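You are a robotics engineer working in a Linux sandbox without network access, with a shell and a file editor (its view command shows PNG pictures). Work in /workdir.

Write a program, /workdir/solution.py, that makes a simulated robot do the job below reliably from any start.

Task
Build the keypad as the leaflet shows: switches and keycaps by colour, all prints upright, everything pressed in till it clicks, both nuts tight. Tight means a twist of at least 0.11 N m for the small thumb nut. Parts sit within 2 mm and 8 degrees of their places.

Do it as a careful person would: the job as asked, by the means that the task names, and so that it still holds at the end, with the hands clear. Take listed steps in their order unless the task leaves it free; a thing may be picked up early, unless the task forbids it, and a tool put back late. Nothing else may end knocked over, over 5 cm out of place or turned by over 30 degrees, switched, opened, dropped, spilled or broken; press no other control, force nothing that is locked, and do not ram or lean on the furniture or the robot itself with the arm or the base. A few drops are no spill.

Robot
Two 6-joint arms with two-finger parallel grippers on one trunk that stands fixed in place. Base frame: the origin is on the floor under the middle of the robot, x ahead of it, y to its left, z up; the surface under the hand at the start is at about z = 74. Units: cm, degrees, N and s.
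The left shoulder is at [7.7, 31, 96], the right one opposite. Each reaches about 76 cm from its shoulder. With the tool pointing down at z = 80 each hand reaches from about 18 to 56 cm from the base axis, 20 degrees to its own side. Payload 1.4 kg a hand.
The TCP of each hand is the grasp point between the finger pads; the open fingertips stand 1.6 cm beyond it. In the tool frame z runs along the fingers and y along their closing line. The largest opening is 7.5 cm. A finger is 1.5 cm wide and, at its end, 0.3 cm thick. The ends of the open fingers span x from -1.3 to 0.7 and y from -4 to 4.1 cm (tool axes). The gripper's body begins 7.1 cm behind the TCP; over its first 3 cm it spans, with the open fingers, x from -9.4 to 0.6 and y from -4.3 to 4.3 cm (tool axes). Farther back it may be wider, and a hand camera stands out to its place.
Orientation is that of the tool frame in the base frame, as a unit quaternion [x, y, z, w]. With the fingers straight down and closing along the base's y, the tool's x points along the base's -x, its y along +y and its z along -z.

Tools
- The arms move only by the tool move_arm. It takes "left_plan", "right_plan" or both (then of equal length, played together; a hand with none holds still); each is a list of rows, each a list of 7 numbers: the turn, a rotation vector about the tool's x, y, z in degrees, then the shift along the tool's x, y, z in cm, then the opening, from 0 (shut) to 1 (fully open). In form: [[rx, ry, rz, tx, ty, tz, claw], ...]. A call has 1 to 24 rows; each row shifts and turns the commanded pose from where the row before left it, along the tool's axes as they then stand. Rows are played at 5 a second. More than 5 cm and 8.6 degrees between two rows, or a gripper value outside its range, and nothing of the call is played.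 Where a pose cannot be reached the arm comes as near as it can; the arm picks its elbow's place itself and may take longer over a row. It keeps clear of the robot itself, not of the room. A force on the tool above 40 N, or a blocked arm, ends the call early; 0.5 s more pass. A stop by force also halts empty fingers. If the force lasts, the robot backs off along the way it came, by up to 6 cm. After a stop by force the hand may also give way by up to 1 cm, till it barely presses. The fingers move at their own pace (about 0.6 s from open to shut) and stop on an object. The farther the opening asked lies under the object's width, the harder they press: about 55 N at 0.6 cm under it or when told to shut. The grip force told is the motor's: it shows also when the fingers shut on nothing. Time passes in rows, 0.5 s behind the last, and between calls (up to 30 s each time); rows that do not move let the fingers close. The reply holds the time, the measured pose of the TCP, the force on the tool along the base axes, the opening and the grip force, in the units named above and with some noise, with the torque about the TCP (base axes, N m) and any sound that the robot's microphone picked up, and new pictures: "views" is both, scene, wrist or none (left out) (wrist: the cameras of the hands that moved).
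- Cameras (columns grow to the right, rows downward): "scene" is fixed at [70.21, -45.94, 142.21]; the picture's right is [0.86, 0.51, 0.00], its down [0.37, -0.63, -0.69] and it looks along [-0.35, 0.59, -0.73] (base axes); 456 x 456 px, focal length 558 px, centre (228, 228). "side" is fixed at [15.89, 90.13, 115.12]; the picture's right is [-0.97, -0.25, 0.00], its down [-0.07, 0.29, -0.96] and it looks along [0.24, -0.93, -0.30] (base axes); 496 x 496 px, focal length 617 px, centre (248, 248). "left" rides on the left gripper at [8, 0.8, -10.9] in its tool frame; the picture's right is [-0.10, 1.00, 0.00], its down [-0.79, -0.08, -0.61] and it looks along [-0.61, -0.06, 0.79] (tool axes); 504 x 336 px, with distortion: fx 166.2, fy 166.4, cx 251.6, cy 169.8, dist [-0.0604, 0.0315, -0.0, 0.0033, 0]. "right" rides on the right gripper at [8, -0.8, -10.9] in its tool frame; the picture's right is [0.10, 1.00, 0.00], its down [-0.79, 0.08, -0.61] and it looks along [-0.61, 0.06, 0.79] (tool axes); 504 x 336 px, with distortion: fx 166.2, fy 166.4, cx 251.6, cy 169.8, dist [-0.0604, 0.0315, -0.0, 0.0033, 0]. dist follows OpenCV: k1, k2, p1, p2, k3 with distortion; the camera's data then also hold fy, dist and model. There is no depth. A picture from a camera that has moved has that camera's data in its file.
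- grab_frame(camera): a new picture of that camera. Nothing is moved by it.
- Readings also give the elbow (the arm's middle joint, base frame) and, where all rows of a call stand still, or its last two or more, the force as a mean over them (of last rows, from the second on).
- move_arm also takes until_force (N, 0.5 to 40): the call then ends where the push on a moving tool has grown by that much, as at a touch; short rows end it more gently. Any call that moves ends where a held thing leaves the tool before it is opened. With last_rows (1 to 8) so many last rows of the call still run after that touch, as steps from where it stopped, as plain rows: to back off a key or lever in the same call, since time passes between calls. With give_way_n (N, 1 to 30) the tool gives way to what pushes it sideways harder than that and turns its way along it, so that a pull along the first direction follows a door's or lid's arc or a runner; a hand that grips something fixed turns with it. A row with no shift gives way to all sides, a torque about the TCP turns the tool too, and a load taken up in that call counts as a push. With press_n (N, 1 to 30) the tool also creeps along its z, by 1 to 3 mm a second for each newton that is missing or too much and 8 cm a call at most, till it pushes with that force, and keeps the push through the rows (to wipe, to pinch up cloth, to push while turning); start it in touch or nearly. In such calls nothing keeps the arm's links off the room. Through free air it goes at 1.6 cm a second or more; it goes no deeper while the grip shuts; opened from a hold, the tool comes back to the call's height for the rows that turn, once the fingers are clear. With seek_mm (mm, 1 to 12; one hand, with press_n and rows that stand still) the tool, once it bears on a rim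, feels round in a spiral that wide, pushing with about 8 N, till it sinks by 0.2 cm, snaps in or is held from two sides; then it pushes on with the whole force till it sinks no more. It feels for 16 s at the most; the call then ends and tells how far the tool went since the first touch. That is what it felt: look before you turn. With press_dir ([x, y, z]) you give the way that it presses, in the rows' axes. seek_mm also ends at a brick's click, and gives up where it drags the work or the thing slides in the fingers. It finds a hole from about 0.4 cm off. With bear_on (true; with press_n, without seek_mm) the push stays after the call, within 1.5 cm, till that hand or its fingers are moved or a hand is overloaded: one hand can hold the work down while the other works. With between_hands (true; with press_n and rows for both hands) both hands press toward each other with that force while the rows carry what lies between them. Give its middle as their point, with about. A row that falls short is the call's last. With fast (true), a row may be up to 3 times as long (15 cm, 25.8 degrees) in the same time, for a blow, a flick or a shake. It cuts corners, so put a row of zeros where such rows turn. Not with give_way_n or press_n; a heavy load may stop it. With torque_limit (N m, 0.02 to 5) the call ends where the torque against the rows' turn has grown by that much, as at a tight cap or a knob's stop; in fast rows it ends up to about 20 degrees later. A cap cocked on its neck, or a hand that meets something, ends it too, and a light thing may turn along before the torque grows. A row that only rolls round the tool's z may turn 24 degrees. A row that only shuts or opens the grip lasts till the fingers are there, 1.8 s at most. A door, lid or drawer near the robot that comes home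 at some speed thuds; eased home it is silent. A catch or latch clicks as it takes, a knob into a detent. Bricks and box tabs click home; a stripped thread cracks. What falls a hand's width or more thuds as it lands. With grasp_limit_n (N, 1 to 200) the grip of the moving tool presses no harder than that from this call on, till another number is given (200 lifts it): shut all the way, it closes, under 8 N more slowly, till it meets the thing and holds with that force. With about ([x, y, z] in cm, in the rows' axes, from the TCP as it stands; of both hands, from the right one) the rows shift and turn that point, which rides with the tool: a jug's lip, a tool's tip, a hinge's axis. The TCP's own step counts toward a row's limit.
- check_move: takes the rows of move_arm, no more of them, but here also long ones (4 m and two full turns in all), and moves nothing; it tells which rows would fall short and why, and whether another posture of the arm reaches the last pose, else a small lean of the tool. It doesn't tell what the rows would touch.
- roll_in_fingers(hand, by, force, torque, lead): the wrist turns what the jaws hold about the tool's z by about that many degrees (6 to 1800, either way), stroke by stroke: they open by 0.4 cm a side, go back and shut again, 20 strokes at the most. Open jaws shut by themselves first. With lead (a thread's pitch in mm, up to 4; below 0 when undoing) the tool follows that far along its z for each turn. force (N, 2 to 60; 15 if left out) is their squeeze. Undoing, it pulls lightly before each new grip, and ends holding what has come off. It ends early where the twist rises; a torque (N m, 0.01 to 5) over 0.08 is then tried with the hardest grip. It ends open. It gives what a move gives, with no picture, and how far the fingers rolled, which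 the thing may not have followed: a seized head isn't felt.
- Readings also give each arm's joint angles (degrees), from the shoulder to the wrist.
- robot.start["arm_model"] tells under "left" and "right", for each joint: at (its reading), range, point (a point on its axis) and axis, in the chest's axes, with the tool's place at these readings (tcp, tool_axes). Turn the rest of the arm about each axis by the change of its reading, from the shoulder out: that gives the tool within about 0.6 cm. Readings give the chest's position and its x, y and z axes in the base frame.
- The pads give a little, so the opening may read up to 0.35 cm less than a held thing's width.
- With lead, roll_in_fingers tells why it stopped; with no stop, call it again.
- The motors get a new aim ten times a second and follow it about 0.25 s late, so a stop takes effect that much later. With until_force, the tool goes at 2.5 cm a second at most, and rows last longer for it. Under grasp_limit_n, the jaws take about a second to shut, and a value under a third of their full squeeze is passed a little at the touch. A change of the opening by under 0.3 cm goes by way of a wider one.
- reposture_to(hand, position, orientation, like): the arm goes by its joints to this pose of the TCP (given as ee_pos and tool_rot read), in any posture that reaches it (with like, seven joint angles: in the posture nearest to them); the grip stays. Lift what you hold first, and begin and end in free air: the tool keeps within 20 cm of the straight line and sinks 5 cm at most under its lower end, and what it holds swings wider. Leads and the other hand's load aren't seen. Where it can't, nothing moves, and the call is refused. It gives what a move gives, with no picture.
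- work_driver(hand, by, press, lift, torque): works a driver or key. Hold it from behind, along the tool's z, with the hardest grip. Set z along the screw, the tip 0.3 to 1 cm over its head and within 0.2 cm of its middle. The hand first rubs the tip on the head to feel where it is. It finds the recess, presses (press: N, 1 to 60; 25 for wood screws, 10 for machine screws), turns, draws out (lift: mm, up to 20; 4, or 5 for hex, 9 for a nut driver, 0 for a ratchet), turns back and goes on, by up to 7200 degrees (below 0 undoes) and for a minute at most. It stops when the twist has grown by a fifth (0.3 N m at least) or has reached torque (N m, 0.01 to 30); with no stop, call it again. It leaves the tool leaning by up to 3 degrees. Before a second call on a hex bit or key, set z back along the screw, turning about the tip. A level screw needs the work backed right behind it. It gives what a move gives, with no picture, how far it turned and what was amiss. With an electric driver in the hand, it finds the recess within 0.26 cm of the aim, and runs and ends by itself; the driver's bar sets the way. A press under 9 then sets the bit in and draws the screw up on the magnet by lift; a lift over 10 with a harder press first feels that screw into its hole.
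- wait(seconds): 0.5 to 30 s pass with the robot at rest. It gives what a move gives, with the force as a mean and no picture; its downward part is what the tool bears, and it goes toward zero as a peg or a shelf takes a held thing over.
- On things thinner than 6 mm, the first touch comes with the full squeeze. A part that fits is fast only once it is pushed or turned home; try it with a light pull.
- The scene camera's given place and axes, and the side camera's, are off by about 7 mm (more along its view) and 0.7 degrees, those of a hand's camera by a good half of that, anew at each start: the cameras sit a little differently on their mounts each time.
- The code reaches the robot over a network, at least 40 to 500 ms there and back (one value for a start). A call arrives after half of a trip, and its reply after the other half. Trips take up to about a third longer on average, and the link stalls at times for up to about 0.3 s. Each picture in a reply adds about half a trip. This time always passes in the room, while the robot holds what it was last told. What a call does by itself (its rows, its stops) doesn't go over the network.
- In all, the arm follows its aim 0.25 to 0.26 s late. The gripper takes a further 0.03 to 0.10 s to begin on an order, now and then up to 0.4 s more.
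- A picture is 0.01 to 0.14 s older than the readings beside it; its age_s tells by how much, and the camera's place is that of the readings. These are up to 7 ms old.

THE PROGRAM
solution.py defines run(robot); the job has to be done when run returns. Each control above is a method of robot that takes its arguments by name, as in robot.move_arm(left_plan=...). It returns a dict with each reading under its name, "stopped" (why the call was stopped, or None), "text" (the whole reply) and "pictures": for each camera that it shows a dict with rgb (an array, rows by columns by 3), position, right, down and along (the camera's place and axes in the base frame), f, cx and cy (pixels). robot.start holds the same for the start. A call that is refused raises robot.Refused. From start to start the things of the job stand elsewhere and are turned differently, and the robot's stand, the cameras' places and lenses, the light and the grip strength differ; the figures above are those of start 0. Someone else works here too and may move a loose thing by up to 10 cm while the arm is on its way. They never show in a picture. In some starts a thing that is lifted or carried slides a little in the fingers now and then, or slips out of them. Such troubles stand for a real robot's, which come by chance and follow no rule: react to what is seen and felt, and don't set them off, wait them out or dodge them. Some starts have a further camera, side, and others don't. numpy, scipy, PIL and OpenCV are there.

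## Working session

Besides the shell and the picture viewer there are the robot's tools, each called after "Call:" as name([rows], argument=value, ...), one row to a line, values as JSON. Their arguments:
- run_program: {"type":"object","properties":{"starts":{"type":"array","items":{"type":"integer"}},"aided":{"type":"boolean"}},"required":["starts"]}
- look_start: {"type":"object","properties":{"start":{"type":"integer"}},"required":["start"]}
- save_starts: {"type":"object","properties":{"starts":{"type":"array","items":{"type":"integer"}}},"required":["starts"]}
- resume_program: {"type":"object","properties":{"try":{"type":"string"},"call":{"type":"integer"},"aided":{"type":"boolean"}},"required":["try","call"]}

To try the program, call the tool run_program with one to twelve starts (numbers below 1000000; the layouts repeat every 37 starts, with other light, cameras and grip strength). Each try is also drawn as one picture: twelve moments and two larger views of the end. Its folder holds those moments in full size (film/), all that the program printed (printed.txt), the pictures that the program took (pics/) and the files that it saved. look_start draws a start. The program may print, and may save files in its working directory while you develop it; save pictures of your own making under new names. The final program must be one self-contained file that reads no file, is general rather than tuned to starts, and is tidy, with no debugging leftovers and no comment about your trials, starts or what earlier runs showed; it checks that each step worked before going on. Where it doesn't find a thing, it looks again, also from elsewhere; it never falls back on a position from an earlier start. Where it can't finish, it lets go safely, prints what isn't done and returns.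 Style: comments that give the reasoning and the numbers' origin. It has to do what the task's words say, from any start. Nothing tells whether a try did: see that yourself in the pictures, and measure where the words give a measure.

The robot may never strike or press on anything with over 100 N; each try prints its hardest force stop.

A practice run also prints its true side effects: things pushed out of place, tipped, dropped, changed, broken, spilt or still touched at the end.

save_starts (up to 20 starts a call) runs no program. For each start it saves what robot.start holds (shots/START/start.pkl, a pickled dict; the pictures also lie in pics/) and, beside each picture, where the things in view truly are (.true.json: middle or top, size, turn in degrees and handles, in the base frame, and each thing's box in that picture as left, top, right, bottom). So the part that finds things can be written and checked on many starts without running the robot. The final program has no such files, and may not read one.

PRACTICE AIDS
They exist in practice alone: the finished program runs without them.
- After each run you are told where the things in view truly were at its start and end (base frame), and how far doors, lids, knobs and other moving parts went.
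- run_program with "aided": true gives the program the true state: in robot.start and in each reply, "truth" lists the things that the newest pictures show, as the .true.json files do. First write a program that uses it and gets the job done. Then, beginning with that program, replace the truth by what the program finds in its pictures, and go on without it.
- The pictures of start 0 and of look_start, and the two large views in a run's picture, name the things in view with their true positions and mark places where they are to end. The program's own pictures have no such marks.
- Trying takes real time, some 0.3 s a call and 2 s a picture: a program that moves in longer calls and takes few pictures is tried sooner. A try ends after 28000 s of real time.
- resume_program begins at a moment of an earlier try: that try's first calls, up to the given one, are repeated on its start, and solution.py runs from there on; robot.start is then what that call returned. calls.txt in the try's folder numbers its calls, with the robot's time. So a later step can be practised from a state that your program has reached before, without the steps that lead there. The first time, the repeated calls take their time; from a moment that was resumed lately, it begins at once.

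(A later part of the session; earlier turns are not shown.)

Call:
run_program(starts=[0,15,8,29], aided=true)

```text
start 0: the program ran to its end; ended at 175 s after 78 calls; force stops 0; side effects: none; picture: runs/006_start0/film.png
truly, at the start (base frame, cm): keypad base middle [35.6, 3.5, 75.7], turned -77.0 degrees; keypad circuit board middle [23.5, 17.3, 76.2], turned 78.0 degrees; switch plate middle [23.2, -5.3, 75.4], turned -102.0 degrees; small thumb nut middle [50.5, 12.2, 74.5], turned -76.0 degrees; black knob middle [50.2, 3.3, 74.7], turned -159.0 degrees; small thumb nut middle [47.2, -12.4, 74.5], turned -85.0 degrees; black knob middle [53.5, -3.5, 74.7], turned 149.0 degrees; blue display module middle [51.1, -17.5, 74.6], turned -109.0 degrees; purple controller module middle [44.6, -3.9, 74.8], turned 80.0 degrees; blue key switch middle [33.4, 24.7, 74.8], turned -91.0 degrees; blue keycap middle [48.8, -4.4, 74.5], turned -114.0 degrees; green key switch middle [39.0, 21.1, 74.8], turned 74.0 degrees; green keycap middle [40.4, -9.4, 74.5], turned -111.0 degrees; yellow key switch middle [53.9, 17.5, 74.8], turned -115.0 degrees; yellow keycap middle [32.1, -14.7, 74.5], turned -105.0 degrees; orange key switch middle [43.0, 11.8, 74.8], turned -71.0 degrees
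truly, at the end (base frame, cm): keypad base middle [35.6, 3.5, 75.7], turned -77.0 degrees; keypad circuit board middle [23.5, 17.3, 76.2], turned 78.0 degrees; switch plate middle [23.2, -5.3, 75.4], turned -102.0 degrees; small thumb nut middle [50.5, 12.2, 74.5], turned -76.0 degrees; black knob middle [50.2, 3.3, 74.7], turned -159.0 degrees; small thumb nut middle [47.2, -12.4, 74.5], turned -85.0 degrees; black knob middle [53.5, -3.5, 74.7], turned 149.0 degrees; blue display module middle [51.1, -17.5, 74.6], turned -109.0 degrees; purple controller module middle [44.6, -3.9, 74.8], turned 80.0 degrees; blue key switch middle [33.4, 24.7, 74.8], turned -91.0 degrees; blue keycap middle [48.8, -4.4, 74.5], turned -114.0 degrees; green key switch middle [39.0, 21.1, 74.8], turned 74.0 degrees; green keycap middle [40.4, -9.4, 74.5], turned -111.0 degrees; yellow key switch middle [53.9, 17.5, 74.8], turned -115.0 degrees; yellow keycap middle [32.1, -14.7, 74.5], turned -105.0 degrees; orange key switch middle [43.0, 11.8, 74.8], turned -71.0 degrees
.6 -0.3] w 7.51 q [ 32.7  56.7   0.   53.5  69.3  90.1 -33.1] None t 135.5 real 2.5
cal left cmd [42.92 -4.23 82.66] err [ 0.07  0.43 -0.7 ] rot [0.41 0.63 0.09] F [-1.   0.   0.1] w 7.51 q [37.  44.6  0.  81.7 35.5 88.1 70.5] None t 139.2 real 2.9
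cal left cmd [48.21  7.28 84.57] err [ 0.08 -0.05  0.37] rot [-0.23 -0.04  0.27] F [-3.1  1.4 -0.4] w 7.51 q [24.5 64.3  0.  36.  79.6 89.8 44.9] None t 141.1 real 2.0
cal left cmd [33.32  2.65 83.84] err [-0.01  0.22 -0.48] rot [0.7  0.41 0.82] F [ 0.7 -0.4  0.4] w 7.51 q [ 51.3  33.    0.   96.1  51.7  90.  -82.7] None t 146.1 real 5.0
cal left cmd [44.87 20.37 80.94] err [-0.03 -0.    0.27] rot [-0.04 -0.36 -0.33] F [-1.7  0.2 -0.3] w 7.51 q [ 17.3  43.8   0.   82.8  53.1  90.  -32.7] None t 149.4 real 2.8
cal left cmd [47.37  8.43 91.82] err [-0.25  0.13 -0.66] rot [0.34 1.03 0.4 ] F [-0.2  0.3 -0.7] w 7.51 q [ 32.2  29.8   0.   84.1  44.   91.7 -47.8] None t 151.6 real 2.1
cal left cmd [40.43 11.64 82.57] err [0.42 0.02 0.39] rot [ 0.02 -0.73  0.03] F [-1.6  0.7  0. ] w 7.51 q [ 32.2  39.6   0.   85.8  54.   90.5 -42. ] None t 153.5 real 1.8
cal left cmd [22.61 11.71 82.04] err [ 0.05 -0.12 -0.4 ] rot [0.48 0.49 0.34] F [ 1.2 -0.6  0. ] w 7.51 q [ 53.6  15.3   0.  127.4  38.   90.  -34.7] None t 155.6 real 2.2
cal left cmd [27.87  5.6  86.06] err [-0.12  0.13  0.09] rot [-0.03  0.11  0.82] F [-0.8  0.1 -0.1] w 7.51 q [ 55.8  17.1   0.  112.7  50.2  89.9 -88.6] None t 158.2 real 2.6
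cal left cmd [39.57 17.87 81.68] err [ 0.14 -0.26  0.24] rot [-0.18 -0.56 -0.34] F [-0.5  1.7  0.6] w 7.51 q [ 19.9  21.2   0.  117.8  21.7  90.    2.4] None t 162.8 real 3.7
cal left cmd [33.72  7.5  83.52] err [-0.16  0.06  0.12] rot [-0.23 -0.12  0.57] F [-1.5  1.4 -0.3] w 7.51 q [ 42.3  32.8   0.   95.5  51.4  89.9 -27.5] None t 165.6 real 2.8
cal left cmd [41.78  2.6  85.92] err [-0.22 -0.06  0.32] rot [-0.09 -0.14 -0.26] F [-2.2  2.1 -1.5] w 7.51 q [32.9 49.1  0.  61.6 69.1 90.  58. ] None t 169.1 real 3.2
 left cmd [33.  8. 86.] err [ 0.01 -0.11 -0.37] rot [0.46 0.69 0.69] F [ 0.3 -0.9 -0.9] w 7.51 q [35.1 30.2  0.  95.  55.6 90.  35.8] None t 171.2 real 1.3
 left cmd [30. 20. 94.] err [ 0.03 -0.29 -0.23] rot [ 0.34 -0.11  0.34] F [ 1.3 -0.3  0.2] w 7.51 q [ 20.    7.3   0.  106.4  66.2  90.3  20.4] None t 173.0 real 1.2
 left cmd [24. 46. 98.] err [-0.14 -0.05 -0.26] rot [0.69 0.11 0.46] F [-0.2 -0.7 -1.3] w 7.51 q [-35.3   0.2   0.  105.   74.5  90.6 -34.8] None t 175.3 real 1.6
wall 1798018689.737487 169.51684021949768

start 15: the program ran to its end; ended at 160 s after 78 calls; force stops 0; side effects: none; picture: runs/006_start15/film.png
truly, at the start (base frame, cm): keypad base middle [41.0, -2.2, 75.7], turned -90.0 degrees; keypad circuit board middle [27.7, 7.4, 76.2], turned -81.0 degrees; switch plate middle [29.3, -12.7, 75.4], turned -96.0 degrees; small thumb nut middle [56.5, 7.9, 74.5], turned -74.0 degrees; black knob middle [23.9, 18.9, 74.7], turned -78.0 degrees; small thumb nut middle [48.0, -16.8, 74.5], turned 115.0 degrees; black knob middle [54.5, -23.8, 74.7], turned -69.0 degrees; blue display module middle [56.1, -8.4, 74.6], turned 72.0 degrees; purple controller module middle [53.5, 2.7, 74.8], turned -84.0 degrees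; blue key switch middle [52.5, 15.1, 74.8], turned -92.0 degrees; blue keycap middle [51.5, -5.8, 74.5], turned -174.0 degrees; green key switch middle [37.5, 11.6, 74.8], turned -26.0 degrees; green keycap middle [54.1, -13.8, 74.5], turned -106.0 degrees; yellow key switch middle [51.5, 19.4, 74.8], turned -38.0 degrees; yellow keycap middle [38.0, -14.3, 74.5], turned 73.0 degrees; orange key switch middle [47.5, -2.3, 74.8], turned -116.0 degrees
truly, at the end (base frame, cm): keypad base middle [41.0, -2.2, 75.7], turned -90.0 degrees; keypad circuit board middle [27.7, 7.4, 76.2], turned -81.0 degrees; switch plate middle [29.3, -12.7, 75.4], turned -96.0 degrees; small thumb nut middle [56.5, 7.9, 74.5], turned -74.0 degrees; black knob middle [23.9, 18.9, 74.7], turned -78.0 degrees; small thumb nut middle [48.0, -16.8, 74.5], turned 115.0 degrees; black knob middle [54.5, -23.8, 74.7], turned -69.0 degrees; blue display module middle [56.1, -8.4, 74.6], turned 72.0 degrees; purple controller module middle [53.5, 2.7, 74.8], turned -84.0 degrees; blue key switch middle [52.5, 15.1, 74.8], turned -92.0 degrees; blue keycap middle [51.5, -5.8, 74.5], turned -174.0 degrees; green key switch middle [37.5, 11.6, 74.8], turned -26.0 degrees; green keycap middle [54.1, -13.8, 74.5], turned -106.0 degrees; yellow key switch middle [51.5, 19.4, 74.8], turned -38.0 degrees; yellow keycap middle [38.0, -14.3, 74.5], turned 73.0 degrees; orange key switch middle [47.5, -2.3, 74.8], turned -116.0 degrees
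6] rot [-0.28 -0.2   0.3 ] F [-3.   3.1  0.1] w 7.5 q [ 50.7  53.3   0.   58.6  67.8  89.9 -59.4] None t 119.1 real 3.7
cal left cmd [36.06  6.96 82.49] err [-0.19 -0.09 -0.17] rot [ 0.23  0.3  -0.52] F [ 1. -1.  0.] w 7.5 q [ 41.5  27.5   0.  106.9  32.3  90.7 -30.7] None t 121.2 real 1.9
cal left cmd [45.99 12.71 90.08] err [-0.03  0.05  0.  ] rot [ 0.3  -0.2  -0.43] F [ 0.9 -0.5  0.8] w 7.5 q [17.7 37.5  0.  72.7 69.8 90.4 92. ] None t 125.8 real 4.2
cal left cmd [45.99 -1.6  81.22] err [-0.06  0.29  0.3 ] rot [-0.28 -0.5   0.33] F [-2.   1.2 -0.3] w 7.5 q [33.2 64.8  0.  42.8 71.8 90.  80.1] None t 127.6 real 1.9
cal left cmd [41.88  2.55 80.97] err [-0.07  0.25 -0.46] rot [0.41 0.65 0.55] F [ 1.6 -0.5  0.2] w 7.5 q [ 42.6  50.6   0.   72.3  57.9  89.9 -74.9] None t 132.5 real 3.8
cal left cmd [27.13 -1.08 87.81] err [-0.02  0.1  -0.41] rot [ 0.42  0.53 -0.29] F [ 0.9 -0.7 -0.1] w 7.5 q [49.  26.8  0.  95.9 56.  89.6 75.6] None t 137.1 real 4.0
cal left cmd [41.49 -5.55 80.61] err [-0.07 -0.27  0.73] rot [-0.83 -0.09  0.06] F [ 0.  -0.1  0.1] w 7.5 q [ 50.2  61.5   0.   49.5  68.3  89.5 -85.4] None t 142.0 real 4.4
cal left cmd [23.84 12.07 82.82] err [ 0.11 -0.    0.1 ] rot [-0.    0.36  0.1 ] F [ 0.3 -0.9 -0.2] w 7.5 q [ 54.7   6.8   0.  134.1  39.2  89.7 -88. ] None t 144.1 real 2.2
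cal left cmd [34.15 -0.22 84.25] err [-0.04  0.01  0.42] rot [-0.35 -0.1  -0.69] F [-0.5  1.8  0.2] w 7.5 q [43.1 43.3  0.  75.4 61.1 89.8 38.6] None t 148.5 real 3.7
cal left cmd [34.65 -9.89 82.1 ] err [-0.03  0.44 -0.26] rot [0.76 0.26 0.46] F [-1.  -0.3 -0.9] w 7.5 q [54.9 42.8  0.  83.7 30.  90.6 -6.8] None t 150.8 real 2.1
cal left cmd [46.26  4.82 81.71] err [ 0.04 -0.18  0.52] rot [ 0.22 -0.35 -0.51] F [-2.8  0.5 -0.3] w 7.5 q [30.  66.5  0.  37.8 75.6 90.4 26.4] None t 153.2 real 2.6
cal left cmd [28.66 -1.1  86.56] err [ 0.1   0.15 -0.14] rot [ 0.42  0.52 -0.18] F [ 1.7 -1.5 -0.5] w 7.5 q [47.1 29.5  0.  94.1 57.1 89.9 86.2] None t 155.1 real 2.2
 left cmd [33.  8. 86.] err [-0.2  -0.01 -0.3 ] rot [0.34 0.34 0.11] F [ 1.4 -1.4 -0.3] w 7.5 q [35.2 29.4  0.  96.  55.1 90.  35.3] None t 156.9 real 1.1
 left cmd [30. 20. 94.] err [ 0.17 -0.31  0.15] rot [ 0.11 -0.34  0.23] F [0.  0.4 0.4] w 7.5 q [ 19.9   7.3   0.  105.5  66.9  90.2  20.2] None t 158.3 real 1.0
 left cmd [24. 46. 98.] err [-0.48 -0.27  0.09] rot [ 0.57  0.34 -0.11] F [-1.3 -1.6 -0.5] w 7.5 q [-35.3  -0.6   0.  105.   75.5  90.6 -35.4] None t 160.4 real 1.6
wall 1798018684.5758777 161.6335744857788

start 8: the program ran to its end; ended at 152 s after 78 calls; force stops 0; side effects: none; picture: runs/006_start8/film.png
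truly, at the start (base frame, cm): keypad base middle [42.0, 6.9, 75.7], turned -85.0 degrees; keypad circuit board middle [29.0, 18.3, 76.2], turned -90.0 degrees; switch plate middle [28.3, -7.0, 75.4], turned -86.0 degrees; small thumb nut middle [56.5, 24.2, 74.5], turned 45.0 degrees; black knob middle [23.0, 16.6, 74.7], turned 112.0 degrees; small thumb nut middle [58.2, -17.0, 74.5], turned 173.0 degrees; black knob middle [52.9, 11.1, 74.7], turned 81.0 degrees; blue display module middle [30.6, 6.1, 74.6], turned 69.0 degrees; purple controller module middle [53.7, 2.8, 74.8], turned -1.0 degrees; blue key switch middle [52.4, 26.1, 74.8], turned -102.0 degrees; blue keycap middle [50.2, -2.1, 74.5], turned 27.0 degrees; green key switch middle [34.8, 15.2, 74.8], turned -172.0 degrees; green keycap middle [48.8, 4.7, 74.5], turned -84.0 degrees; yellow key switch middle [48.2, 23.5, 74.8], turned -68.0 degrees; yellow keycap middle [35.3, 3.1, 74.5], turned -105.0 degrees; orange key switch middle [36.6, 19.3, 74.8], turned -139.0 degrees
truly, at the end (base frame, cm): keypad base middle [42.0, 6.9, 75.7], turned -85.0 degrees; keypad circuit board middle [29.0, 18.3, 76.2], turned -90.0 degrees; switch plate middle [28.3, -7.0, 75.4], turned -86.0 degrees; small thumb nut middle [56.5, 24.2, 74.5], turned 45.0 degrees; black knob middle [23.0, 16.6, 74.7], turned 112.0 degrees; small thumb nut middle [58.2, -17.0, 74.5], turned 173.0 degrees; black knob middle [52.9, 11.1, 74.7], turned 81.0 degrees; blue display module middle [30.6, 6.1, 74.6], turned 69.0 degrees; purple controller module middle [53.7, 2.8, 74.8], turned -1.0 degrees; blue key switch middle [52.4, 26.1, 74.8], turned -102.0 degrees; blue keycap middle [50.2, -2.1, 74.5], turned 27.0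 degrees; green key switch middle [34.8, 15.2, 74.8], turned -172.0 degrees; green keycap middle [48.8, 4.7, 74.5], turned -84.0 degrees; yellow key switch middle [48.2, 23.5, 74.8], turned -68.0 degrees; yellow keycap middle [35.3, 3.1, 74.5], turned -105.0 degrees; orange key switch middle [36.6, 19.3, 74.8], turned -139.0 degrees
 F [-1.8  0.4  0.4] w 7.51 q [ 16.6  32.    0.  101.9  46.1  90.1 -37.1] None t 117.4 real 2.2
cal left cmd [28.96  5.86 81.72] err [-0.09  0.25 -0.17] rot [0.24 0.64 0.45] F [ 1.   0.  -0.8] w 7.51 q [ 52.   19.7   0.  121.   27.3  90.9 -44. ] None t 119.1 real 2.1
cal left cmd [41.93 19.98 91.76] err [-0.03  0.18  0.16] rot [ 0.17 -0.44 -0.47] F [ 0.3 -0.3  0. ] w 7.51 q [ 8.8 24.   0.  89.2 66.4 90.3 79.6] None t 123.9 real 3.6
cal left cmd [37.94  1.99 81.62] err [0.19 0.08 0.63] rot [-0.41 -0.24  0.5 ] F [-1.7  2.1  0.2] w 7.51 q [ 45.2  47.    0.   74.5  58.1  89.9 -46. ] None t 128.7 real 3.8
cal left cmd [24.35  4.28 80.76] err [ 0.42  0.03 -0.06] rot [0.68 0.62 1.37] F [ 0.5  0.3 -0.3] w 7.51 q [ 59.6  28.    0.  111.2  41.7  89.8 -48.5] None t 130.1 real 1.6
cal left cmd [53.48 20.76 87.45] err [0.36 0.09 0.44] rot [ 0.04 -0.57  0.03] F [-3.6  0.  -1.9] w 7.51 q [ 8.5 58.9  0.  39.  75.3 89.8 26.6] None t 133.9 real 2.8
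cal left cmd [39.85 -1.89 81.47] err [0.53 0.34 0.25] rot [ 0.14 -0.09  0.65] F [-2.8  1.9  0.1] w 7.51 q [37.7 55.3  0.  60.5 64.2 90.3 64.9] None t 135.9 real 2.2
cal left cmd [30.15 14.84 81.01] err [ 0.13 -0.04 -0.06] rot [0.41 0.31 0.62] F [ 1.  -0.7 -0.6] w 7.51 q [ 34.9  24.1   0.  116.5  39.7  90.2 -18.1] None t 138.7 real 2.8
cal left cmd [24.66 11.41 88.21] err [ 0.67 -0.14  0.21] rot [-0.14  0.07  0.99] F [ 0.1 -1.2  1.3] w 7.51 q [ 53.4   2.9   0.  124.   53.   89.9 -89.7] None t 141.6 real 3.0
cal left cmd [45.33  6.04 81.15] err [0.21 0.11 0.46] rot [-0.44 -0.43  0.17] F [-2.6  1.  -0.3] w 7.51 q [ 33.4  47.8   0.   73.8  47.4  90.2 -23.4] None t 144.4 real 3.0
cal left cmd [33.77  7.38 81.29] err [ 0.08  0.44 -0.1 ] rot [0.42 0.41 1.01] F [0.3 0.2 0.2] w 7.51 q [ 41.5  36.2   0.   96.2  48.1  90.  -25.5] None t 145.7 real 1.4
cal left cmd [28.08 21.23 89.6 ] err [ 0.31  0.16 -0.07] rot [ 0.17 -0.2   0.41] F [ 1.4 -0.5  0.5] w 7.51 q [ 25.    5.1   0.  118.9  55.9  90.3 -20.7] None t 147.3 real 1.9
 left cmd [33.  8. 86.] err [0.52 0.11 0.38] rot [-0.46 -0.57  0.92] F [-0.5 -0.1  0.8] w 7.51 q [34.3 28.8  0.  95.1 55.4 89.9 35.2] None t 149.1 real 1.4
 left cmd [30. 20. 94.] err [ 0.34 -0.03  0.03] rot [ 0.11 -0.11  0.92] F [ 0.4 -0.1  0.3] w 7.51 q [ 19.2   7.6   0.  105.5  66.8  90.2  20.1] None t 150.4 real 1.0
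 left cmd [24. 46. 98.] err [-0.18  0.07  0.11] rot [0.57 0.23 0.69] F [-0.7 -1.  -1.5] w 7.51 q [-35.7   0.4   0.  104.   75.5  90.6 -35. ] None t 152.4 real 2.0
wall 1798018678.6287668 158.54770398139954

start 29: the program ran to its end; ended at 133 s after 78 calls; force stops 0; side effects: none; picture: runs/006_start29/film.png
truly, at the start (base frame, cm): keypad base middle [43.6, -1.3, 75.7], turned -77.0 degrees; keypad circuit board middle [30.7, 10.7, 76.2], turned -95.0 degrees; switch plate middle [32.3, -11.8, 75.4], turned 97.0 degrees; small thumb nut middle [57.0, 5.3, 74.5], turned 146.0 degrees; black knob middle [63.4, 3.1, 74.7], turned 106.0 degrees; small thumb nut middle [56.7, -22.1, 74.5], turned -98.0 degrees; black knob middle [61.8, -16.5, 74.7], turned -128.0 degrees; blue display module middle [54.6, -10.7, 74.6], turned -162.0 degrees; purple controller module middle [56.1, -2.0, 74.8], turned 116.0 degrees; blue key switch middle [57.2, 17.9, 74.8], turned 108.0 degrees; blue keycap middle [43.6, -20.1, 74.5], turned -84.0 degrees; green key switch middle [48.0, 15.0, 74.8], turned -103.0 degrees; green keycap middle [47.9, -13.9, 74.5], turned -94.0 degrees; yellow key switch middle [59.8, 11.1, 74.8], turned 106.0 degrees; yellow keycap middle [39.7, -13.6, 74.5], turned 160.0 degrees; orange key switch middle [39.9, 11.7, 74.8], turned -107.0 degrees
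truly, at the end (base frame, cm): keypad base middle [43.6, -1.3, 75.7], turned -77.0 degrees; keypad circuit board middle [30.7, 10.7, 76.2], turned -95.0 degrees; switch plate middle [32.3, -11.8, 75.4], turned 97.0 degrees; small thumb nut middle [57.0, 5.3, 74.5], turned 146.0 degrees; black knob middle [63.4, 3.1, 74.7], turned 106.0 degrees; small thumb nut middle [56.7, -22.1, 74.5], turned -98.0 degrees; black knob middle [61.8, -16.5, 74.7], turned -128.0 degrees; blue display module middle [54.6, -10.7, 74.6], turned -162.0 degrees; purple controller module middle [56.1, -2.0, 74.8], turned 116.0 degrees; blue key switch middle [57.2, 17.9, 74.8], turned 108.0 degrees; blue keycap middle [43.6, -20.1, 74.5], turned -84.0 degrees; green key switch middle [48.0, 15.0, 74.8], turned -103.0 degrees; green keycap middle [47.9, -13.9, 74.5], turned -94.0 degrees; yellow key switch middle [59.8, 11.1, 74.8], turned 106.0 degrees; yellow keycap middle [39.7, -13.6, 74.5], turned 160.0 degrees; orange key switch middle [39.9, 11.7, 74.8], turned -107.0 degrees
0.8] w 7.5 q [ -2.9  21.2   0.  101.8  56.5  90.   92.5] None t 100.3 real 1.7
cal left cmd [24.14 -0.49 80.94] err [16.69 18.87  7.24] rot [-0.3   0.56 72.34] F [-1.7  0.6  0.6] w 7.5 q [16.4 25.4  0.  95.1 52.5 93.4 32. ] None t 103.1 real 3.3
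cal left cmd [29.78 14.91 85.94] err [-1.42 13.41  7.07] rot [ 0.07 -0.52 72.18] F [-1.6 -0.6  0.5] w 7.5 q [  4.2   0.1   0.  115.9  63.7  90.3   1.4] None t 104.7 real 2.2
cal left cmd [38.32  3.51 83.42] err [ 3.18 29.29  7.23] rot [-0.3  -0.25 71.41] F [-2.3 -0.3 -0.7] w 7.5 q [-4.9 29.4  0.  84.1 66.  90.   2.6] None t 106.1 real 1.8
cal left cmd [44.59  8.25 81.22] err [-5.48 31.95  6.76] rot [ 0.16  0.64 71.19] F [1.4 0.8 0.3] w 7.5 q [-23.6  24.    0.   98.5  58.   90.1  63.5] None t 108.7 real 3.1
cal left cmd [26.55 -3.67 90.98] err [18.02 23.1   7.24] rot [-0.67  0.17 72.17] F [-1.3  0.1 -0.9] w 7.5 q [13.6 19.5  0.  81.  63.5 97.4 49.1] None t 110.7 real 2.5
cal left cmd [22.56  8.71 83.65] err [16.01 11.65 10.18] rot [-11.96  -6.14 111.86] F [5.  3.8 1.3] w 7.47 q [18.2 14.5  0.  96.9 57.4 92.3 -4.6] None t 113.2 real 2.4
cal left cmd [28.8  -5.65 81.46] err [19.52 35.34 10.87] rot [ -7.84  -2.63 107.07] F [-1.4 -0.2 -1.1] w 7.5 q [-6.7 26.7  0.  85.5 61.3 87.  96.2] None t 117.2 real 3.5
cal left cmd [32.65 11.02 87.14] err [-1.4  17.57  8.79] rot [ -8.26  -2.97 107.46] F [ 0.3 -0.5 -0.4] w 7.5 q [ -9.  -11.4   0.  120.6  64.   86.8  90. ] None t 118.8 real 1.6
cal left cmd [30.51 11.17 82.74] err [ 1.45 15.06  9.23] rot [ -8.74  -2.09 107.85] F [-0.3  0.   0.8] w 7.5 q [ 17.9   0.6   0.  118.3  52.9 110.2  18.4] None t 122.0 real 2.8
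cal left cmd [35.69  9.79 83.4 ] err [-3.89 20.85  8.64] rot [ 0.32 -3.41 73.4 ] F [ 1.2 -0.6  0.7] w 7.5 q [ -9.   -8.9   0.  126.5  59.7  91.7 117.3] None t 126.0 real 3.7
cal left cmd [41.83  6.97 90.9 ] err [-6.2  28.46  8.98] rot [ 0.14 -3.66 74.19] F [ 0.2  0.5 -0.8] w 7.5 q [-13.3  12.3   0.   86.1  78.5  91.4  26.1] None t 128.9 real 3.1
 left cmd [33.  8. 86.] err [-0.28 19.43  8.55] rot [ 0.12 -3.44 73.47] F [2.  0.7 0.7] w 7.5 q [ -2.2   0.    0.  112.1  65.4  92.   71.2] None t 130.5 real 1.5
 left cmd [30. 20. 94.] err [-9.6   7.51  7.3 ] rot [ 0.49 -3.32 73.63] F [-0.5 -1.  -0.9] w 7.5 q [ -4.2 -26.6   0.  116.8  87.4  91.9  69.4] None t 131.9 real 0.9
 left cmd [24. 46. 98.] err [ -3.67 -18.44   3.39] rot [ 0.12 -3.56 73.72] F [ 0.5 -0.5 -0.1] w 7.5 q [ -4.5 -27.    0.  116.9  87.5  91.9  69.1] None t 132.7 real 0.7
wall 1798018668.014489 148.326185464859
```

```bash
cd /workdir; grep wall runs/00[6-9]*/printed.txt; grep step runs/006*/printed.txt | cut -c1-170
```

```text
runs/006_start0/printed.txt:wall 1798018520.2206469
runs/006_start0/printed.txt:wall 1798018689.737487 169.51684021949768
runs/006_start15/printed.txt:wall 1798018522.9423034
runs/006_start15/printed.txt:wall 1798018684.5758777 161.6335744857788
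runs/006_start29/printed.txt:wall 1798018519.6883037
runs/006_start29/printed.txt:wall 1798018668.014489 148.326185464859
runs/006_start8/printed.txt:wall 1798018520.0810628
runs/006_start8/printed.txt:wall 1798018678.6287668 158.54770398139954
runs/006_start0/printed.txt:step right cmd [33.1 -8.  86. ] err [ 0.    0.15 -0.21] rot [-0.23  0.69  0.  ] F [ 0.2  0.  -0.1] w 7.51 q [35.  30.1  0.  94.7 55.8 89.8 35.
runs/006_start0/printed.txt:step right cmd [33.2 -8.  86. ] err [-0.06  0.09 -0.21] rot [-0.23  0.69 -0.11] F [0.9 0.3 0.4] w 7.51 q [34.9 30.1  0.  94.7 55.8 89.8 35. ] 
runs/006_start0/printed.txt:step right cmd [33.3 -8.  86. ] err [-0.11  0.08 -0.24] rot [-0.23  0.57 -0.11] F [0.6 0.5 0.5] w 7.51 q [34.9 30.1  0.  94.7 55.7 89.8 34.9] 
runs/006_start0/printed.txt:step right cmd [33.4 -8.  86. ] err [-0.2   0.06 -0.24] rot [-0.23  0.57 -0.11] F [-0.1  0.6  0.3] w 7.51 q [34.8 30.1  0.  94.7 55.7 89.8 34.
runs/006_start0/printed.txt:step right cmd [33.5 -8.  86. ] err [-0.25  0.01 -0.24] rot [-0.23  0.57  0.  ] F [-0.8  0.6 -0.1] w 7.51 q [34.7 30.2  0.  94.7 55.8 89.8 34.
runs/006_start0/printed.txt:step right cmd [33.6 -8.  86. ] err [-0.24  0.06 -0.17] rot [-0.11  0.57  0.  ] F [ 0.  -0.7 -0.2] w 7.51 q [34.7 30.2  0.  94.5 55.8 89.8 34.
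runs/006_start0/printed.txt:step right cmd [33.6 -7.9 86. ] err [-0.14  0.08 -0.06] rot [0.11 0.23 0.11] F [-0.2 -0.2 -0.1] w 7.51 q [34.8 30.2  0.  94.2 55.8 89.8 34.7] 
runs/006_start0/printed.txt:step right cmd [33.6 -7.8 86. ] err [-0.13 -0.02 -0.07] rot [0.11 0.23 0.11] F [-0.6 -0.4 -0.1] w 7.51 q [34.7 30.2  0.  94.2 55.8 89.8 34.7] 
runs/006_start0/printed.txt:step right cmd [33.6 -7.7 86. ] err [-0.17 -0.05 -0.07] rot [0.11 0.23 0.23] F [ 0.  -0.9  1. ] w 7.51 q [34.9 30.2  0.  94.2 55.8 89.8 34.7] 
runs/006_start0/printed.txt:step right cmd [33.6 -7.6 86. ] err [-0.05 -0.05 -0.01] rot [0.23 0.11 0.23] F [-0.8 -1.  -0.9] w 7.51 q [34.9 30.3  0.  93.9 55.8 89.8 34.7] 
runs/006_start0/printed.txt:step right cmd [33.6 -7.5 86. ] err [-0.04 -0.14 -0.01] rot [0.23 0.11 0.23] F [-0.8 -0.7 -0.9] w 7.51 q [34.9 30.3  0.  93.9 55.8 89.8 34.7] 
runs/006_start0/printed.txt:step right cmd [33.6 -7.4 86. ] err [-0.02 -0.15  0.06] rot [0.34 0.   0.23] F [-1.6 -0.7 -0.3] w 7.51 q [35.  30.3  0.  93.6 55.8 89.8 34.8] 
runs/006_start0/printed.txt:step right cmd [33.6 -7.4 85.9] err [-0.01 -0.15  0.15] rot [ 0.34 -0.11  0.23] F [-1.4 -0.5 -0.3] w 7.51 q [35.  30.3  0.  93.6 55.8 89.8 34.
runs/006_start0/printed.txt:step right cmd [33.6 -7.4 85.8] err [-0.01 -0.16  0.19] rot [0.23 0.   0.23] F [-0.9 -1.2 -0.7] w 7.51 q [35.  30.4  0.  93.6 55.8 89.8 34.8] 
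runs/006_start0/printed.txt:step right cmd [33.6 -7.4 85.7] err [ 0.02 -0.14  0.2 ] rot [0.34 0.   0.23] F [-0.3  0.  -0.6] w 7.51 q [35.  30.5  0.  93.6 55.7 89.8 34.8] 
runs/006_start0/printed.txt:step right cmd [33.6 -7.4 85.6] err [ 0.02 -0.14  0.25] rot [0.23 0.11 0.23] F [ 0.5 -1.5 -0.7] w 7.51 q [35.  30.7  0.  93.6 55.7 89.8 34.8] 
runs/006_start0/printed.txt:step right cmd [33.6 -7.4 85.5] err [ 0.09 -0.06  0.25] rot [ 0.34 -0.11  0.23] F [-0.3 -1.3 -0.7] w 7.51 q [35.  30.8  0.  93.6 55.3 89.8 34.
runs/006_start0/printed.txt:step right cmd [33.6 -7.4 85.4] err [ 0.17 -0.01  0.26] rot [ 0.46 -0.34  0.23] F [-0.4 -1.8  0.7] w 7.51 q [35.  30.8  0.  93.7 55.  89.8 34.
runs/006_start0/printed.txt:step right cmd [33.5 -7.4 85.4] err [ 0.27 -0.02  0.26] rot [ 0.46 -0.34  0.23] F [ 0.1 -0.1  0.1] w 7.51 q [35.  30.8  0.  93.7 55.  89.8 34.
runs/006_start0/printed.txt:step right cmd [33.4 -7.4 85.4] err [0.2  0.01 0.16] rot [ 0.34 -0.11  0.23] F [0.1 1.2 1.4] w 7.51 q [35.1 30.8  0.  94.  54.9 89.8 35. ] Non
runs/006_start0/printed.txt:step right cmd [33.3 -7.4 85.4] err [ 0.13 -0.1   0.01] rot [0.23 0.11 0.23] F [-0.5  0.1  0.5] w 7.51 q [35.2 30.8  0.  94.4 54.8 89.8 35. ] 
runs/006_start0/printed.txt:step right cmd [33.2 -7.4 85.4] err [ 0.13 -0.12 -0.03] rot [0.11 0.23 0.23] F [1.4 0.8 0.7] w 7.51 q [35.3 30.8  0.  94.6 54.7 89.8 35. ] Non
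runs/006_start0/printed.txt:step right cmd [33.1 -7.4 85.4] err [ 0.22 -0.08 -0.04] rot [0.11 0.23 0.23] F [0.9 0.4 0.4] w 7.51 q [35.3 30.8  0.  94.7 54.6 89.8 35.1] Non
runs/006_start0/printed.txt:step right cmd [33.  -7.4 85.4] err [ 0.17 -0.12 -0.15] rot [0.   0.34 0.23] F [ 1.1  0.4 -0.7] w 7.51 q [35.4 30.7  0.  95.  54.5 89.8 35.2] 
runs/006_start15/printed.txt:step right cmd [33.1 -8.  86. ] err [-0.09 -0.12  0.06] rot [-0.11 -0.11 -0.34] F [-0.7  0.  -0.8] w 7.5 q [34.9 28.8  0.  96.  55.3 90.1 35.
runs/006_start15/printed.txt:step right cmd [33.2 -8.  86. ] err [-0.12 -0.15  0.12] rot [-0.11 -0.23 -0.23] F [-0.5 -0.4  0.9] w 7.5 q [34.8 28.9  0.  95.8 55.3 90.1 35.
runs/006_start15/printed.txt:step right cmd [33.3 -8.  86. ] err [ 0.04 -0.04  0.15] rot [ 0.   -0.34  0.  ] F [-1.7 -0.5  0.4] w 7.5 q [34.7 29.2  0.  95.2 55.4 90.1 34.
runs/006_start15/printed.txt:step right cmd [33.4 -8.  86. ] err [-0.04 -0.07  0.15] rot [ 0.   -0.34  0.  ] F [-1.1 -0.7  0.4] w 7.5 q [34.7 29.2  0.  95.2 55.4 90.1 34.
runs/006_start15/printed.txt:step right cmd [33.5 -8.  86. ] err [-0.04 -0.06  0.07] rot [ 0.   -0.34  0.  ] F [-0.2 -0.5  0. ] w 7.5 q [34.6 29.4  0.  94.9 55.4 90.1 34.
runs/006_start15/printed.txt:step right cmd [33.6 -8.  86. ] err [0.02 0.03 0.1 ] rot [ 0.   -0.34  0.  ] F [-1.8 -1.4  0. ] w 7.5 q [34.6 29.8  0.  94.3 55.6 90.1 34.6] 
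runs/006_start15/printed.txt:step right cmd [33.6 -7.9 86. ] err [ 0.02 -0.05  0.11] rot [ 0.11 -0.34  0.  ] F [-0.8 -0.8 -0.5] w 7.5 q [34.6 29.7  0.  94.3 55.6 90.1 34.
runs/006_start15/printed.txt:step right cmd [33.6 -7.8 86. ] err [ 0.01 -0.13  0.11] rot [ 0.11 -0.34  0.  ] F [-1.4  0.1 -0.7] w 7.5 q [34.6 29.7  0.  94.3 55.6 90.1 34.
runs/006_start15/printed.txt:step right cmd [33.6 -7.7 86. ] err [-0.   -0.21  0.09] rot [ 0.   -0.34  0.11] F [-1.1 -0.7  0. ] w 7.5 q [34.7 29.8  0.  94.3 55.6 90.1 34.
runs/006_start15/printed.txt:step right cmd [33.6 -7.6 86. ] err [ 0.07 -0.2   0.03] rot [ 0.   -0.34  0.11] F [-1.1 -0.6 -0.2] w 7.5 q [34.8 30.1  0.  94.  55.6 90.1 34.
runs/006_start15/printed.txt:step right cmd [33.6 -7.5 86. ] err [ 0.1  -0.21  0.09] rot [ 0.11 -0.34  0.11] F [-1.  -1.1 -0.3] w 7.5 q [34.8 30.2  0.  93.7 55.8 90.1 34.
runs/006_start15/printed.txt:step right cmd [33.6 -7.4 86. ] err [ 0.1  -0.31  0.06] rot [ 0.   -0.34  0.11] F [-0.1 -0.4  0.4] w 7.5 q [34.8 30.2  0.  93.7 55.8 90.1 34.
runs/006_start15/printed.txt:step right cmd [33.6 -7.4 85.9] err [ 0.16 -0.26  0.05] rot [ 0.   -0.23  0.11] F [-0.8 -1.   0.5] w 7.5 q [34.9 30.6  0.  93.4 55.8 90.1 34.
runs/006_start15/printed.txt:step right cmd [33.6 -7.4 85.8] err [ 0.16 -0.25  0.15] rot [ 0.   -0.23  0.11] F [-0.5 -0.2  0.7] w 7.5 q [34.9 30.6  0.  93.4 55.8 90.1 34.
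runs/006_start15/printed.txt:step right cmd [33.6 -7.4 85.7] err [ 0.17 -0.23  0.2 ] rot [ 0.   -0.23  0.11] F [ 0.9 -0.4  0.6] w 7.5 q [34.9 30.7  0.  93.4 55.8 90.1 34.
runs/006_start15/printed.txt:step right cmd [33.6 -7.4 85.6] err [ 0.18 -0.2   0.27] rot [ 0.   -0.23  0.11] F [ 0.1 -0.3  0.2] w 7.5 q [34.9 30.7  0.  93.4 55.7 90.1 34.
runs/006_start15/printed.txt:step right cmd [33.6 -7.4 85.5] err [ 0.25 -0.13  0.35] rot [ 0.11 -0.46  0.11] F [ 0.5  0.  -0.5] w 7.5 q [34.9 30.7  0.  93.4 55.4 90.1 34.
runs/006_start15/printed.txt:step right cmd [33.6 -7.4 85.4] err [ 0.26 -0.08  0.31] rot [ 0.23 -0.57  0.11] F [ 0.7 -0.5 -0.2] w 7.5 q [35.  30.7  0.  93.7 54.9 90.1 34.
runs/006_start15/printed.txt:step right cmd [33.5 -7.4 85.4] err [ 0.32 -0.13  0.23] rot [ 0.23 -0.46  0.11] F [-0.5 -0.3  0.8] w 7.5 q [35.  30.7  0.  93.9 54.8 90.1 34.
runs/006_start15/printed.txt:step right cmd [33.4 -7.4 85.4] err [ 0.31 -0.15  0.16] rot [ 0.11 -0.46  0.11] F [ 1.1 -0.1  1.2] w 7.5 q [35.  30.7  0.  94.1 54.8 90.1 34.
runs/006_start15/printed.txt:step right cmd [33.3 -7.4 85.4] err [ 0.41 -0.15  0.15] rot [ 0.11 -0.46  0.11] F [0.  0.4 0.3] w 7.5 q [35.  30.7  0.  94.1 54.8 90.1 34.9] 
runs/006_start15/printed.txt:step right cmd [33.2 -7.4 85.4] err [ 0.19 -0.17 -0.06] rot [-0.11 -0.11  0.23] F [0.  0.5 0.1] w 7.5 q [35.3 30.7  0.  94.8 54.5 90.1 35.1] 
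runs/006_start15/printed.txt:step right cmd [33.1 -7.4 85.4] err [ 0.09 -0.26 -0.23] rot [-0.34  0.11  0.11] F [ 1.   0.7 -0.3] w 7.5 q [35.3 30.6  0.  95.3 54.3 90.1 35.
runs/006_start15/printed.txt:step right cmd [33.  -7.4 85.4] err [ 0.08 -0.21 -0.29] rot [-0.34  0.23  0.23] F [ 0.7 -0.4 -0.3] w 7.5 q [35.5 30.7  0.  95.5 54.2 90.1 35.
runs/006_start29/printed.txt:step right cmd [33.1 -8.  86. ] err [11.29  9.1   3.01] rot [ -5.43  -2.04 113.53] F [1.6 1.  0. ] w 7.5 q [ 45.2  58.9   0.   37.7  80.7  94
runs/006_start29/printed.txt:step right cmd [33.2 -8.  86. ] err [11.13  9.17  2.99] rot [ -5.43  -2.04 113.53] F [-0.3 -0.1 -0.7] w 7.5 q [ 45.3  58.9   0.   37.7  80.7 
runs/006_start29/printed.txt:step right cmd [33.3 -8.  86. ] err [11.02  9.17  2.99] rot [ -5.43  -2.04 113.53] F [-0.1 -0.4 -0.7] w 7.5 q [ 45.3  58.9   0.   37.8  80.7 
runs/006_start29/printed.txt:step right cmd [33.4 -8.  86. ] err [10.91  9.29  3.17] rot [ -5.57  -2.44 113.36] F [ 0.  -0.5  0. ] w 7.5 q [ 45.4  58.8   0.   37.5  80.7 
runs/006_start29/printed.txt:step right cmd [33.5 -8.  86. ] err [10.83  9.31  3.22] rot [ -5.57  -2.44 113.36] F [-1.  -2.3 -0.9] w 7.5 q [ 45.4  58.8   0.   37.4  80.8 
runs/006_start29/printed.txt:step right cmd [33.6 -8.  86. ] err [10.79  9.5   3.66] rot [ -5.71  -3.26 113.44] F [ 0.4  0.5 -0.1] w 7.5 q [ 45.5  58.7   0.   36.6  81.  
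runs/006_start29/printed.txt:step right cmd [33.6 -7.9 86. ] err [10.69  9.48  3.61] rot [ -5.7   -3.12 113.35] F [1.2 1.9 0.5] w 7.5 q [ 45.6  58.8   0.   36.6  81.1  94
runs/006_start29/printed.txt:step right cmd [33.6 -7.8 86. ] err [10.58  9.25  3.19] rot [ -5.57  -2.44 113.36] F [ 0.9  1.3 -0.1] w 7.5 q [ 45.6  58.9   0.   37.4  80.8 
runs/006_start29/printed.txt:step right cmd [33.6 -7.7 86. ] err [10.48  9.05  2.97] rot [ -5.43  -2.04 113.43] F [2.8 2.  0.1] w 7.5 q [ 45.6  58.6   0.   38.4  80.3  94
runs/006_start29/printed.txt:step right cmd [33.6 -7.6 86. ] err [10.35  8.9   2.9 ] rot [ -5.43  -2.04 113.43] F [ 1.6  1.9 -0.3] w 7.5 q [ 45.7  58.1   0.   39.5  79.8 
runs/006_start29/printed.txt:step right cmd [33.6 -7.5 86. ] err [10.22  8.71  2.97] rot [ -5.43  -2.04 113.43] F [1.6 1.2 0.1] w 7.5 q [ 45.7  57.5   0.   40.6  79.4  94
runs/006_start29/printed.txt:step right cmd [33.6 -7.4 86. ] err [10.2   8.61  2.93] rot [ -5.43  -2.04 113.43] F [ 1.6  0.7 -0.5] w 7.5 q [ 45.7  57.4   0.   40.9  79.2 
runs/006_start29/printed.txt:step right cmd [33.6 -7.4 85.9] err [10.21  8.6   2.82] rot [ -5.43  -2.04 113.43] F [2.5 1.6 0.1] w 7.5 q [ 45.7  57.3   0.   41.5  78.7  94
runs/006_start29/printed.txt:step right cmd [33.6 -7.4 85.8] err [10.21  8.61  2.86] rot [ -5.43  -2.04 113.43] F [ 1.   1.1 -0.4] w 7.5 q [ 45.7  57.2   0.   41.8  78.4 
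runs/006_start29/printed.txt:step right cmd [33.6 -7.4 85.7] err [10.19  8.63  2.87] rot [ -5.43  -2.04 113.43] F [1.1 1.2 0.1] w 7.5 q [ 45.7  57.2   0.   42.   78.2  94
runs/006_start29/printed.txt:step right cmd [33.6 -7.4 85.6] err [10.18  8.63  2.83] rot [ -5.43  -2.04 113.43] F [2.7 1.6 1. ] w 7.5 q [ 45.7  57.2   0.   42.3  78.   94
runs/006_start29/printed.txt:step right cmd [33.6 -7.4 85.5] err [10.2   8.64  2.91] rot [ -5.43  -2.04 113.43] F [ 1.5  0.1 -0.4] w 7.5 q [ 45.7  57.2   0.   42.3  77.9 
runs/006_start29/printed.txt:step right cmd [33.6 -7.4 85.4] err [10.18  8.65  2.99] rot [ -5.43  -2.04 113.43] F [ 1.2  1.7 -0.1] w 7.5 q [ 45.8  57.1   0.   42.6  77.7 
runs/006_start29/printed.txt:step right cmd [33.5 -7.4 85.4] err [10.28  8.57  2.96] rot [ -5.43  -2.04 113.43] F [2.4 1.8 0.7] w 7.5 q [ 45.7  56.8   0.   43.1  77.4  94
runs/006_start29/printed.txt:step right cmd [33.4 -7.4 85.4] err [10.42  8.54  2.85] rot [ -5.43  -2.04 113.37] F [2.  2.8 0.5] w 7.5 q [ 45.6  56.8   0.   43.3  77.2  94
runs/006_start29/printed.txt:step right cmd [33.3 -7.4 85.4] err [10.54  8.51  2.86] rot [ -5.43  -2.04 113.37] F [1.9 1.7 0.8] w 7.5 q [ 45.6  56.8   0.   43.3  77.2  94
runs/006_start29/printed.txt:step right cmd [33.2 -7.4 85.4] err [10.66  8.43  2.93] rot [ -5.43  -2.03 113.27] F [1.4 1.2 1.2] w 7.5 q [ 45.5  56.6   0.   43.8  77.   94
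runs/006_start29/printed.txt:step right cmd [33.1 -7.4 85.4] err [10.75  8.36  2.97] rot [ -5.43  -2.03 113.27] F [ 1.9  1.4 -0.3] w 7.5 q [ 45.5  56.4   0.   44.   77.  
runs/006_start29/printed.txt:step right cmd [33.  -7.4 85.4] err [10.81  8.29  2.96] rot [ -5.43  -2.03 113.27] F [1.6 2.7 0.2] w 7.5 q [ 45.4  56.1   0.   44.5  76.7  94
runs/006_start8/printed.txt:step right cmd [33.1 -8.  86. ] err [-0.18 -1.24  0.69] rot [-0.11 -0.34 -5.84] F [-1.3  0.1 -0.4] w 7.51 q [33.1 26.2  0.  98.4 55.3 90.3 38.
runs/006_start8/printed.txt:step right cmd [33.2 -8.  86. ] err [-0.27 -1.29  0.67] rot [-0.23 -0.11 -5.84] F [-1.1 -0.1  0.8] w 7.51 q [33.  26.2  0.  98.4 55.3 90.3 38.
runs/006_start8/printed.txt:step right cmd [33.3 -8.  86. ] err [-0.3  -1.26  0.7 ] rot [-0.23 -0.11 -5.84] F [-1.  -0.7  1.1] w 7.51 q [33.  26.4  0.  98.1 55.5 90.3 38.
runs/006_start8/printed.txt:step right cmd [33.4 -8.  86. ] err [-0.22 -1.28  0.64] rot [-0.23 -0.34 -6.07] F [-0.2 -0.3  0.5] w 7.51 q [32.8 26.7  0.  97.8 55.5 90.3 38.
runs/006_start8/printed.txt:step right cmd [33.5 -8.  86. ] err [-0.26 -1.27  0.62] rot [-0.23 -0.23 -6.07] F [-1.1  0.4  0.8] w 7.51 q [32.8 26.9  0.  97.6 55.5 90.3 38.
runs/006_start8/printed.txt:step right cmd [33.6 -8.  86. ] err [-0.33 -1.32  0.63] rot [-0.23 -0.23 -6.19] F [-1.  -0.5  0.4] w 7.51 q [32.7 26.8  0.  97.6 55.5 90.3 38.
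runs/006_start8/printed.txt:step right cmd [33.6 -7.9 86. ] err [-0.2  -1.36  0.65] rot [-0.11 -0.34 -6.19] F [-1.2  0.3 -0.3] w 7.51 q [32.7 27.   0.  97.2 55.6 90.3 38.
runs/006_start8/printed.txt:step right cmd [33.6 -7.8 86. ] err [-0.14 -1.39  0.64] rot [-0.11 -0.34 -6.19] F [-1.2 -0.8  0.8] w 7.51 q [32.7 27.1  0.  97.1 55.6 90.3 38.
runs/006_start8/printed.txt:step right cmd [33.6 -7.7 86. ] err [-0.14 -1.44  0.66] rot [-0.11 -0.34 -6.19] F [-1.6 -1.8 -0.6] w 7.51 q [32.8 27.2  0.  96.9 55.7 90.3 38.
runs/006_start8/printed.txt:step right cmd [33.6 -7.6 86. ] err [-0.14 -1.5   0.69] rot [-0.11 -0.34 -6.07] F [-0.5 -0.5  0.3] w 7.51 q [32.8 27.2  0.  96.8 55.8 90.3 38.
runs/006_start8/printed.txt:step right cmd [33.6 -7.5 86. ] err [-0.06 -1.53  0.72] rot [-0.11 -0.34 -6.07] F [-1.  -1.2  0.1] w 7.51 q [32.9 27.5  0.  96.4 56.  90.3 38.
runs/006_start8/printed.txt:step right cmd [33.6 -7.4 86. ] err [-0.1  -1.61  0.73] rot [-0.11 -0.34 -6.07] F [-0.8  0.   0.9] w 7.51 q [32.9 27.5  0.  96.3 56.  90.3 39.
runs/006_start8/printed.txt:step right cmd [33.6 -7.4 85.9] err [-0.1  -1.54  0.7 ] rot [-0.23 -0.23 -6.07] F [-1.1 -1.7  0.1] w 7.51 q [33.  27.7  0.  96.3 56.  90.3 39.
runs/006_start8/printed.txt:step right cmd [33.6 -7.4 85.8] err [-0.09 -1.54  0.81] rot [-0.23 -0.23 -6.07] F [-0.4 -0.1 -0.5] w 7.51 q [33.  27.7  0.  96.3 56.  90.3 39.
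runs/006_start8/printed.txt:step right cmd [33.6 -7.4 85.7] err [-0.06 -1.51  0.89] rot [-0.11 -0.34 -6.07] F [ 0.3 -1.1  0.5] w 7.51 q [33.  27.7  0.  96.3 55.8 90.3 39.
runs/006_start8/printed.txt:step right cmd [33.6 -7.4 85.6] err [-0.03 -1.49  0.89] rot [-0.11 -0.34 -6.07] F [-1.  -0.6  0.6] w 7.51 q [33.  27.8  0.  96.3 55.7 90.3 39.
runs/006_start8/printed.txt:step right cmd [33.6 -7.4 85.5] err [ 0.04 -1.44  0.98] rot [ 0.   -0.34 -6.07] F [ 0.9 -1.3  0.6] w 7.51 q [33.  27.9  0.  96.3 55.5 90.3 39.
runs/006_start8/printed.txt:step right cmd [33.6 -7.4 85.4] err [ 0.07 -1.4   1.02] rot [ 0.11 -0.46 -6.07] F [-0.1  0.2 -0.2] w 7.51 q [33.  27.9  0.  96.3 55.3 90.3 39.
runs/006_start8/printed.txt:step right cmd [33.5 -7.4 85.4] err [ 0.04 -1.51  0.9 ] rot [-0.11 -0.23 -6.07] F [ 0.2  0.2 -0.1] w 7.51 q [33.  27.9  0.  96.7 55.2 90.3 39.
runs/006_start8/printed.txt:step right cmd [33.4 -7.4 85.4] err [ 0.13 -1.51  0.89] rot [-0.11 -0.23 -6.07] F [ 0.7 -0.4  0.7] w 7.51 q [33.  27.9  0.  96.7 55.2 90.3 39.
runs/006_start8/printed.txt:step right cmd [33.3 -7.4 85.4] err [ 0.18 -1.47  0.84] rot [-0.11 -0.34 -6.19] F [0.4 0.  0.5] w 7.51 q [33.1 27.9  0.  96.9 55.1 90.3 39.3] 
runs/006_start8/printed.txt:step right cmd [33.2 -7.4 85.4] err [ 0.1  -1.48  0.69] rot [-0.34 -0.11 -6.19] F [0.2 0.5 0. ] w 7.51 q [33.2 27.9  0.  97.3 54.9 90.3 39.4] 
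runs/006_start8/printed.txt:step right cmd [33.1 -7.4 85.4] err [ 0.1  -1.42  0.64] rot [-0.34  0.   -6.19] F [-0.1 -0.2 -0.3] w 7.51 q [33.4 27.9  0.  97.3 54.9 90.3 39.
runs/006_start8/printed.txt:step right cmd [33.  -7.4 85.4] err [ 0.05 -1.52  0.51] rot [-0.46  0.11 -6.19] F [0.1 0.3 0. ] w 7.51 q [33.4 27.9  0.  97.7 54.8 90.3 39.5] 
```

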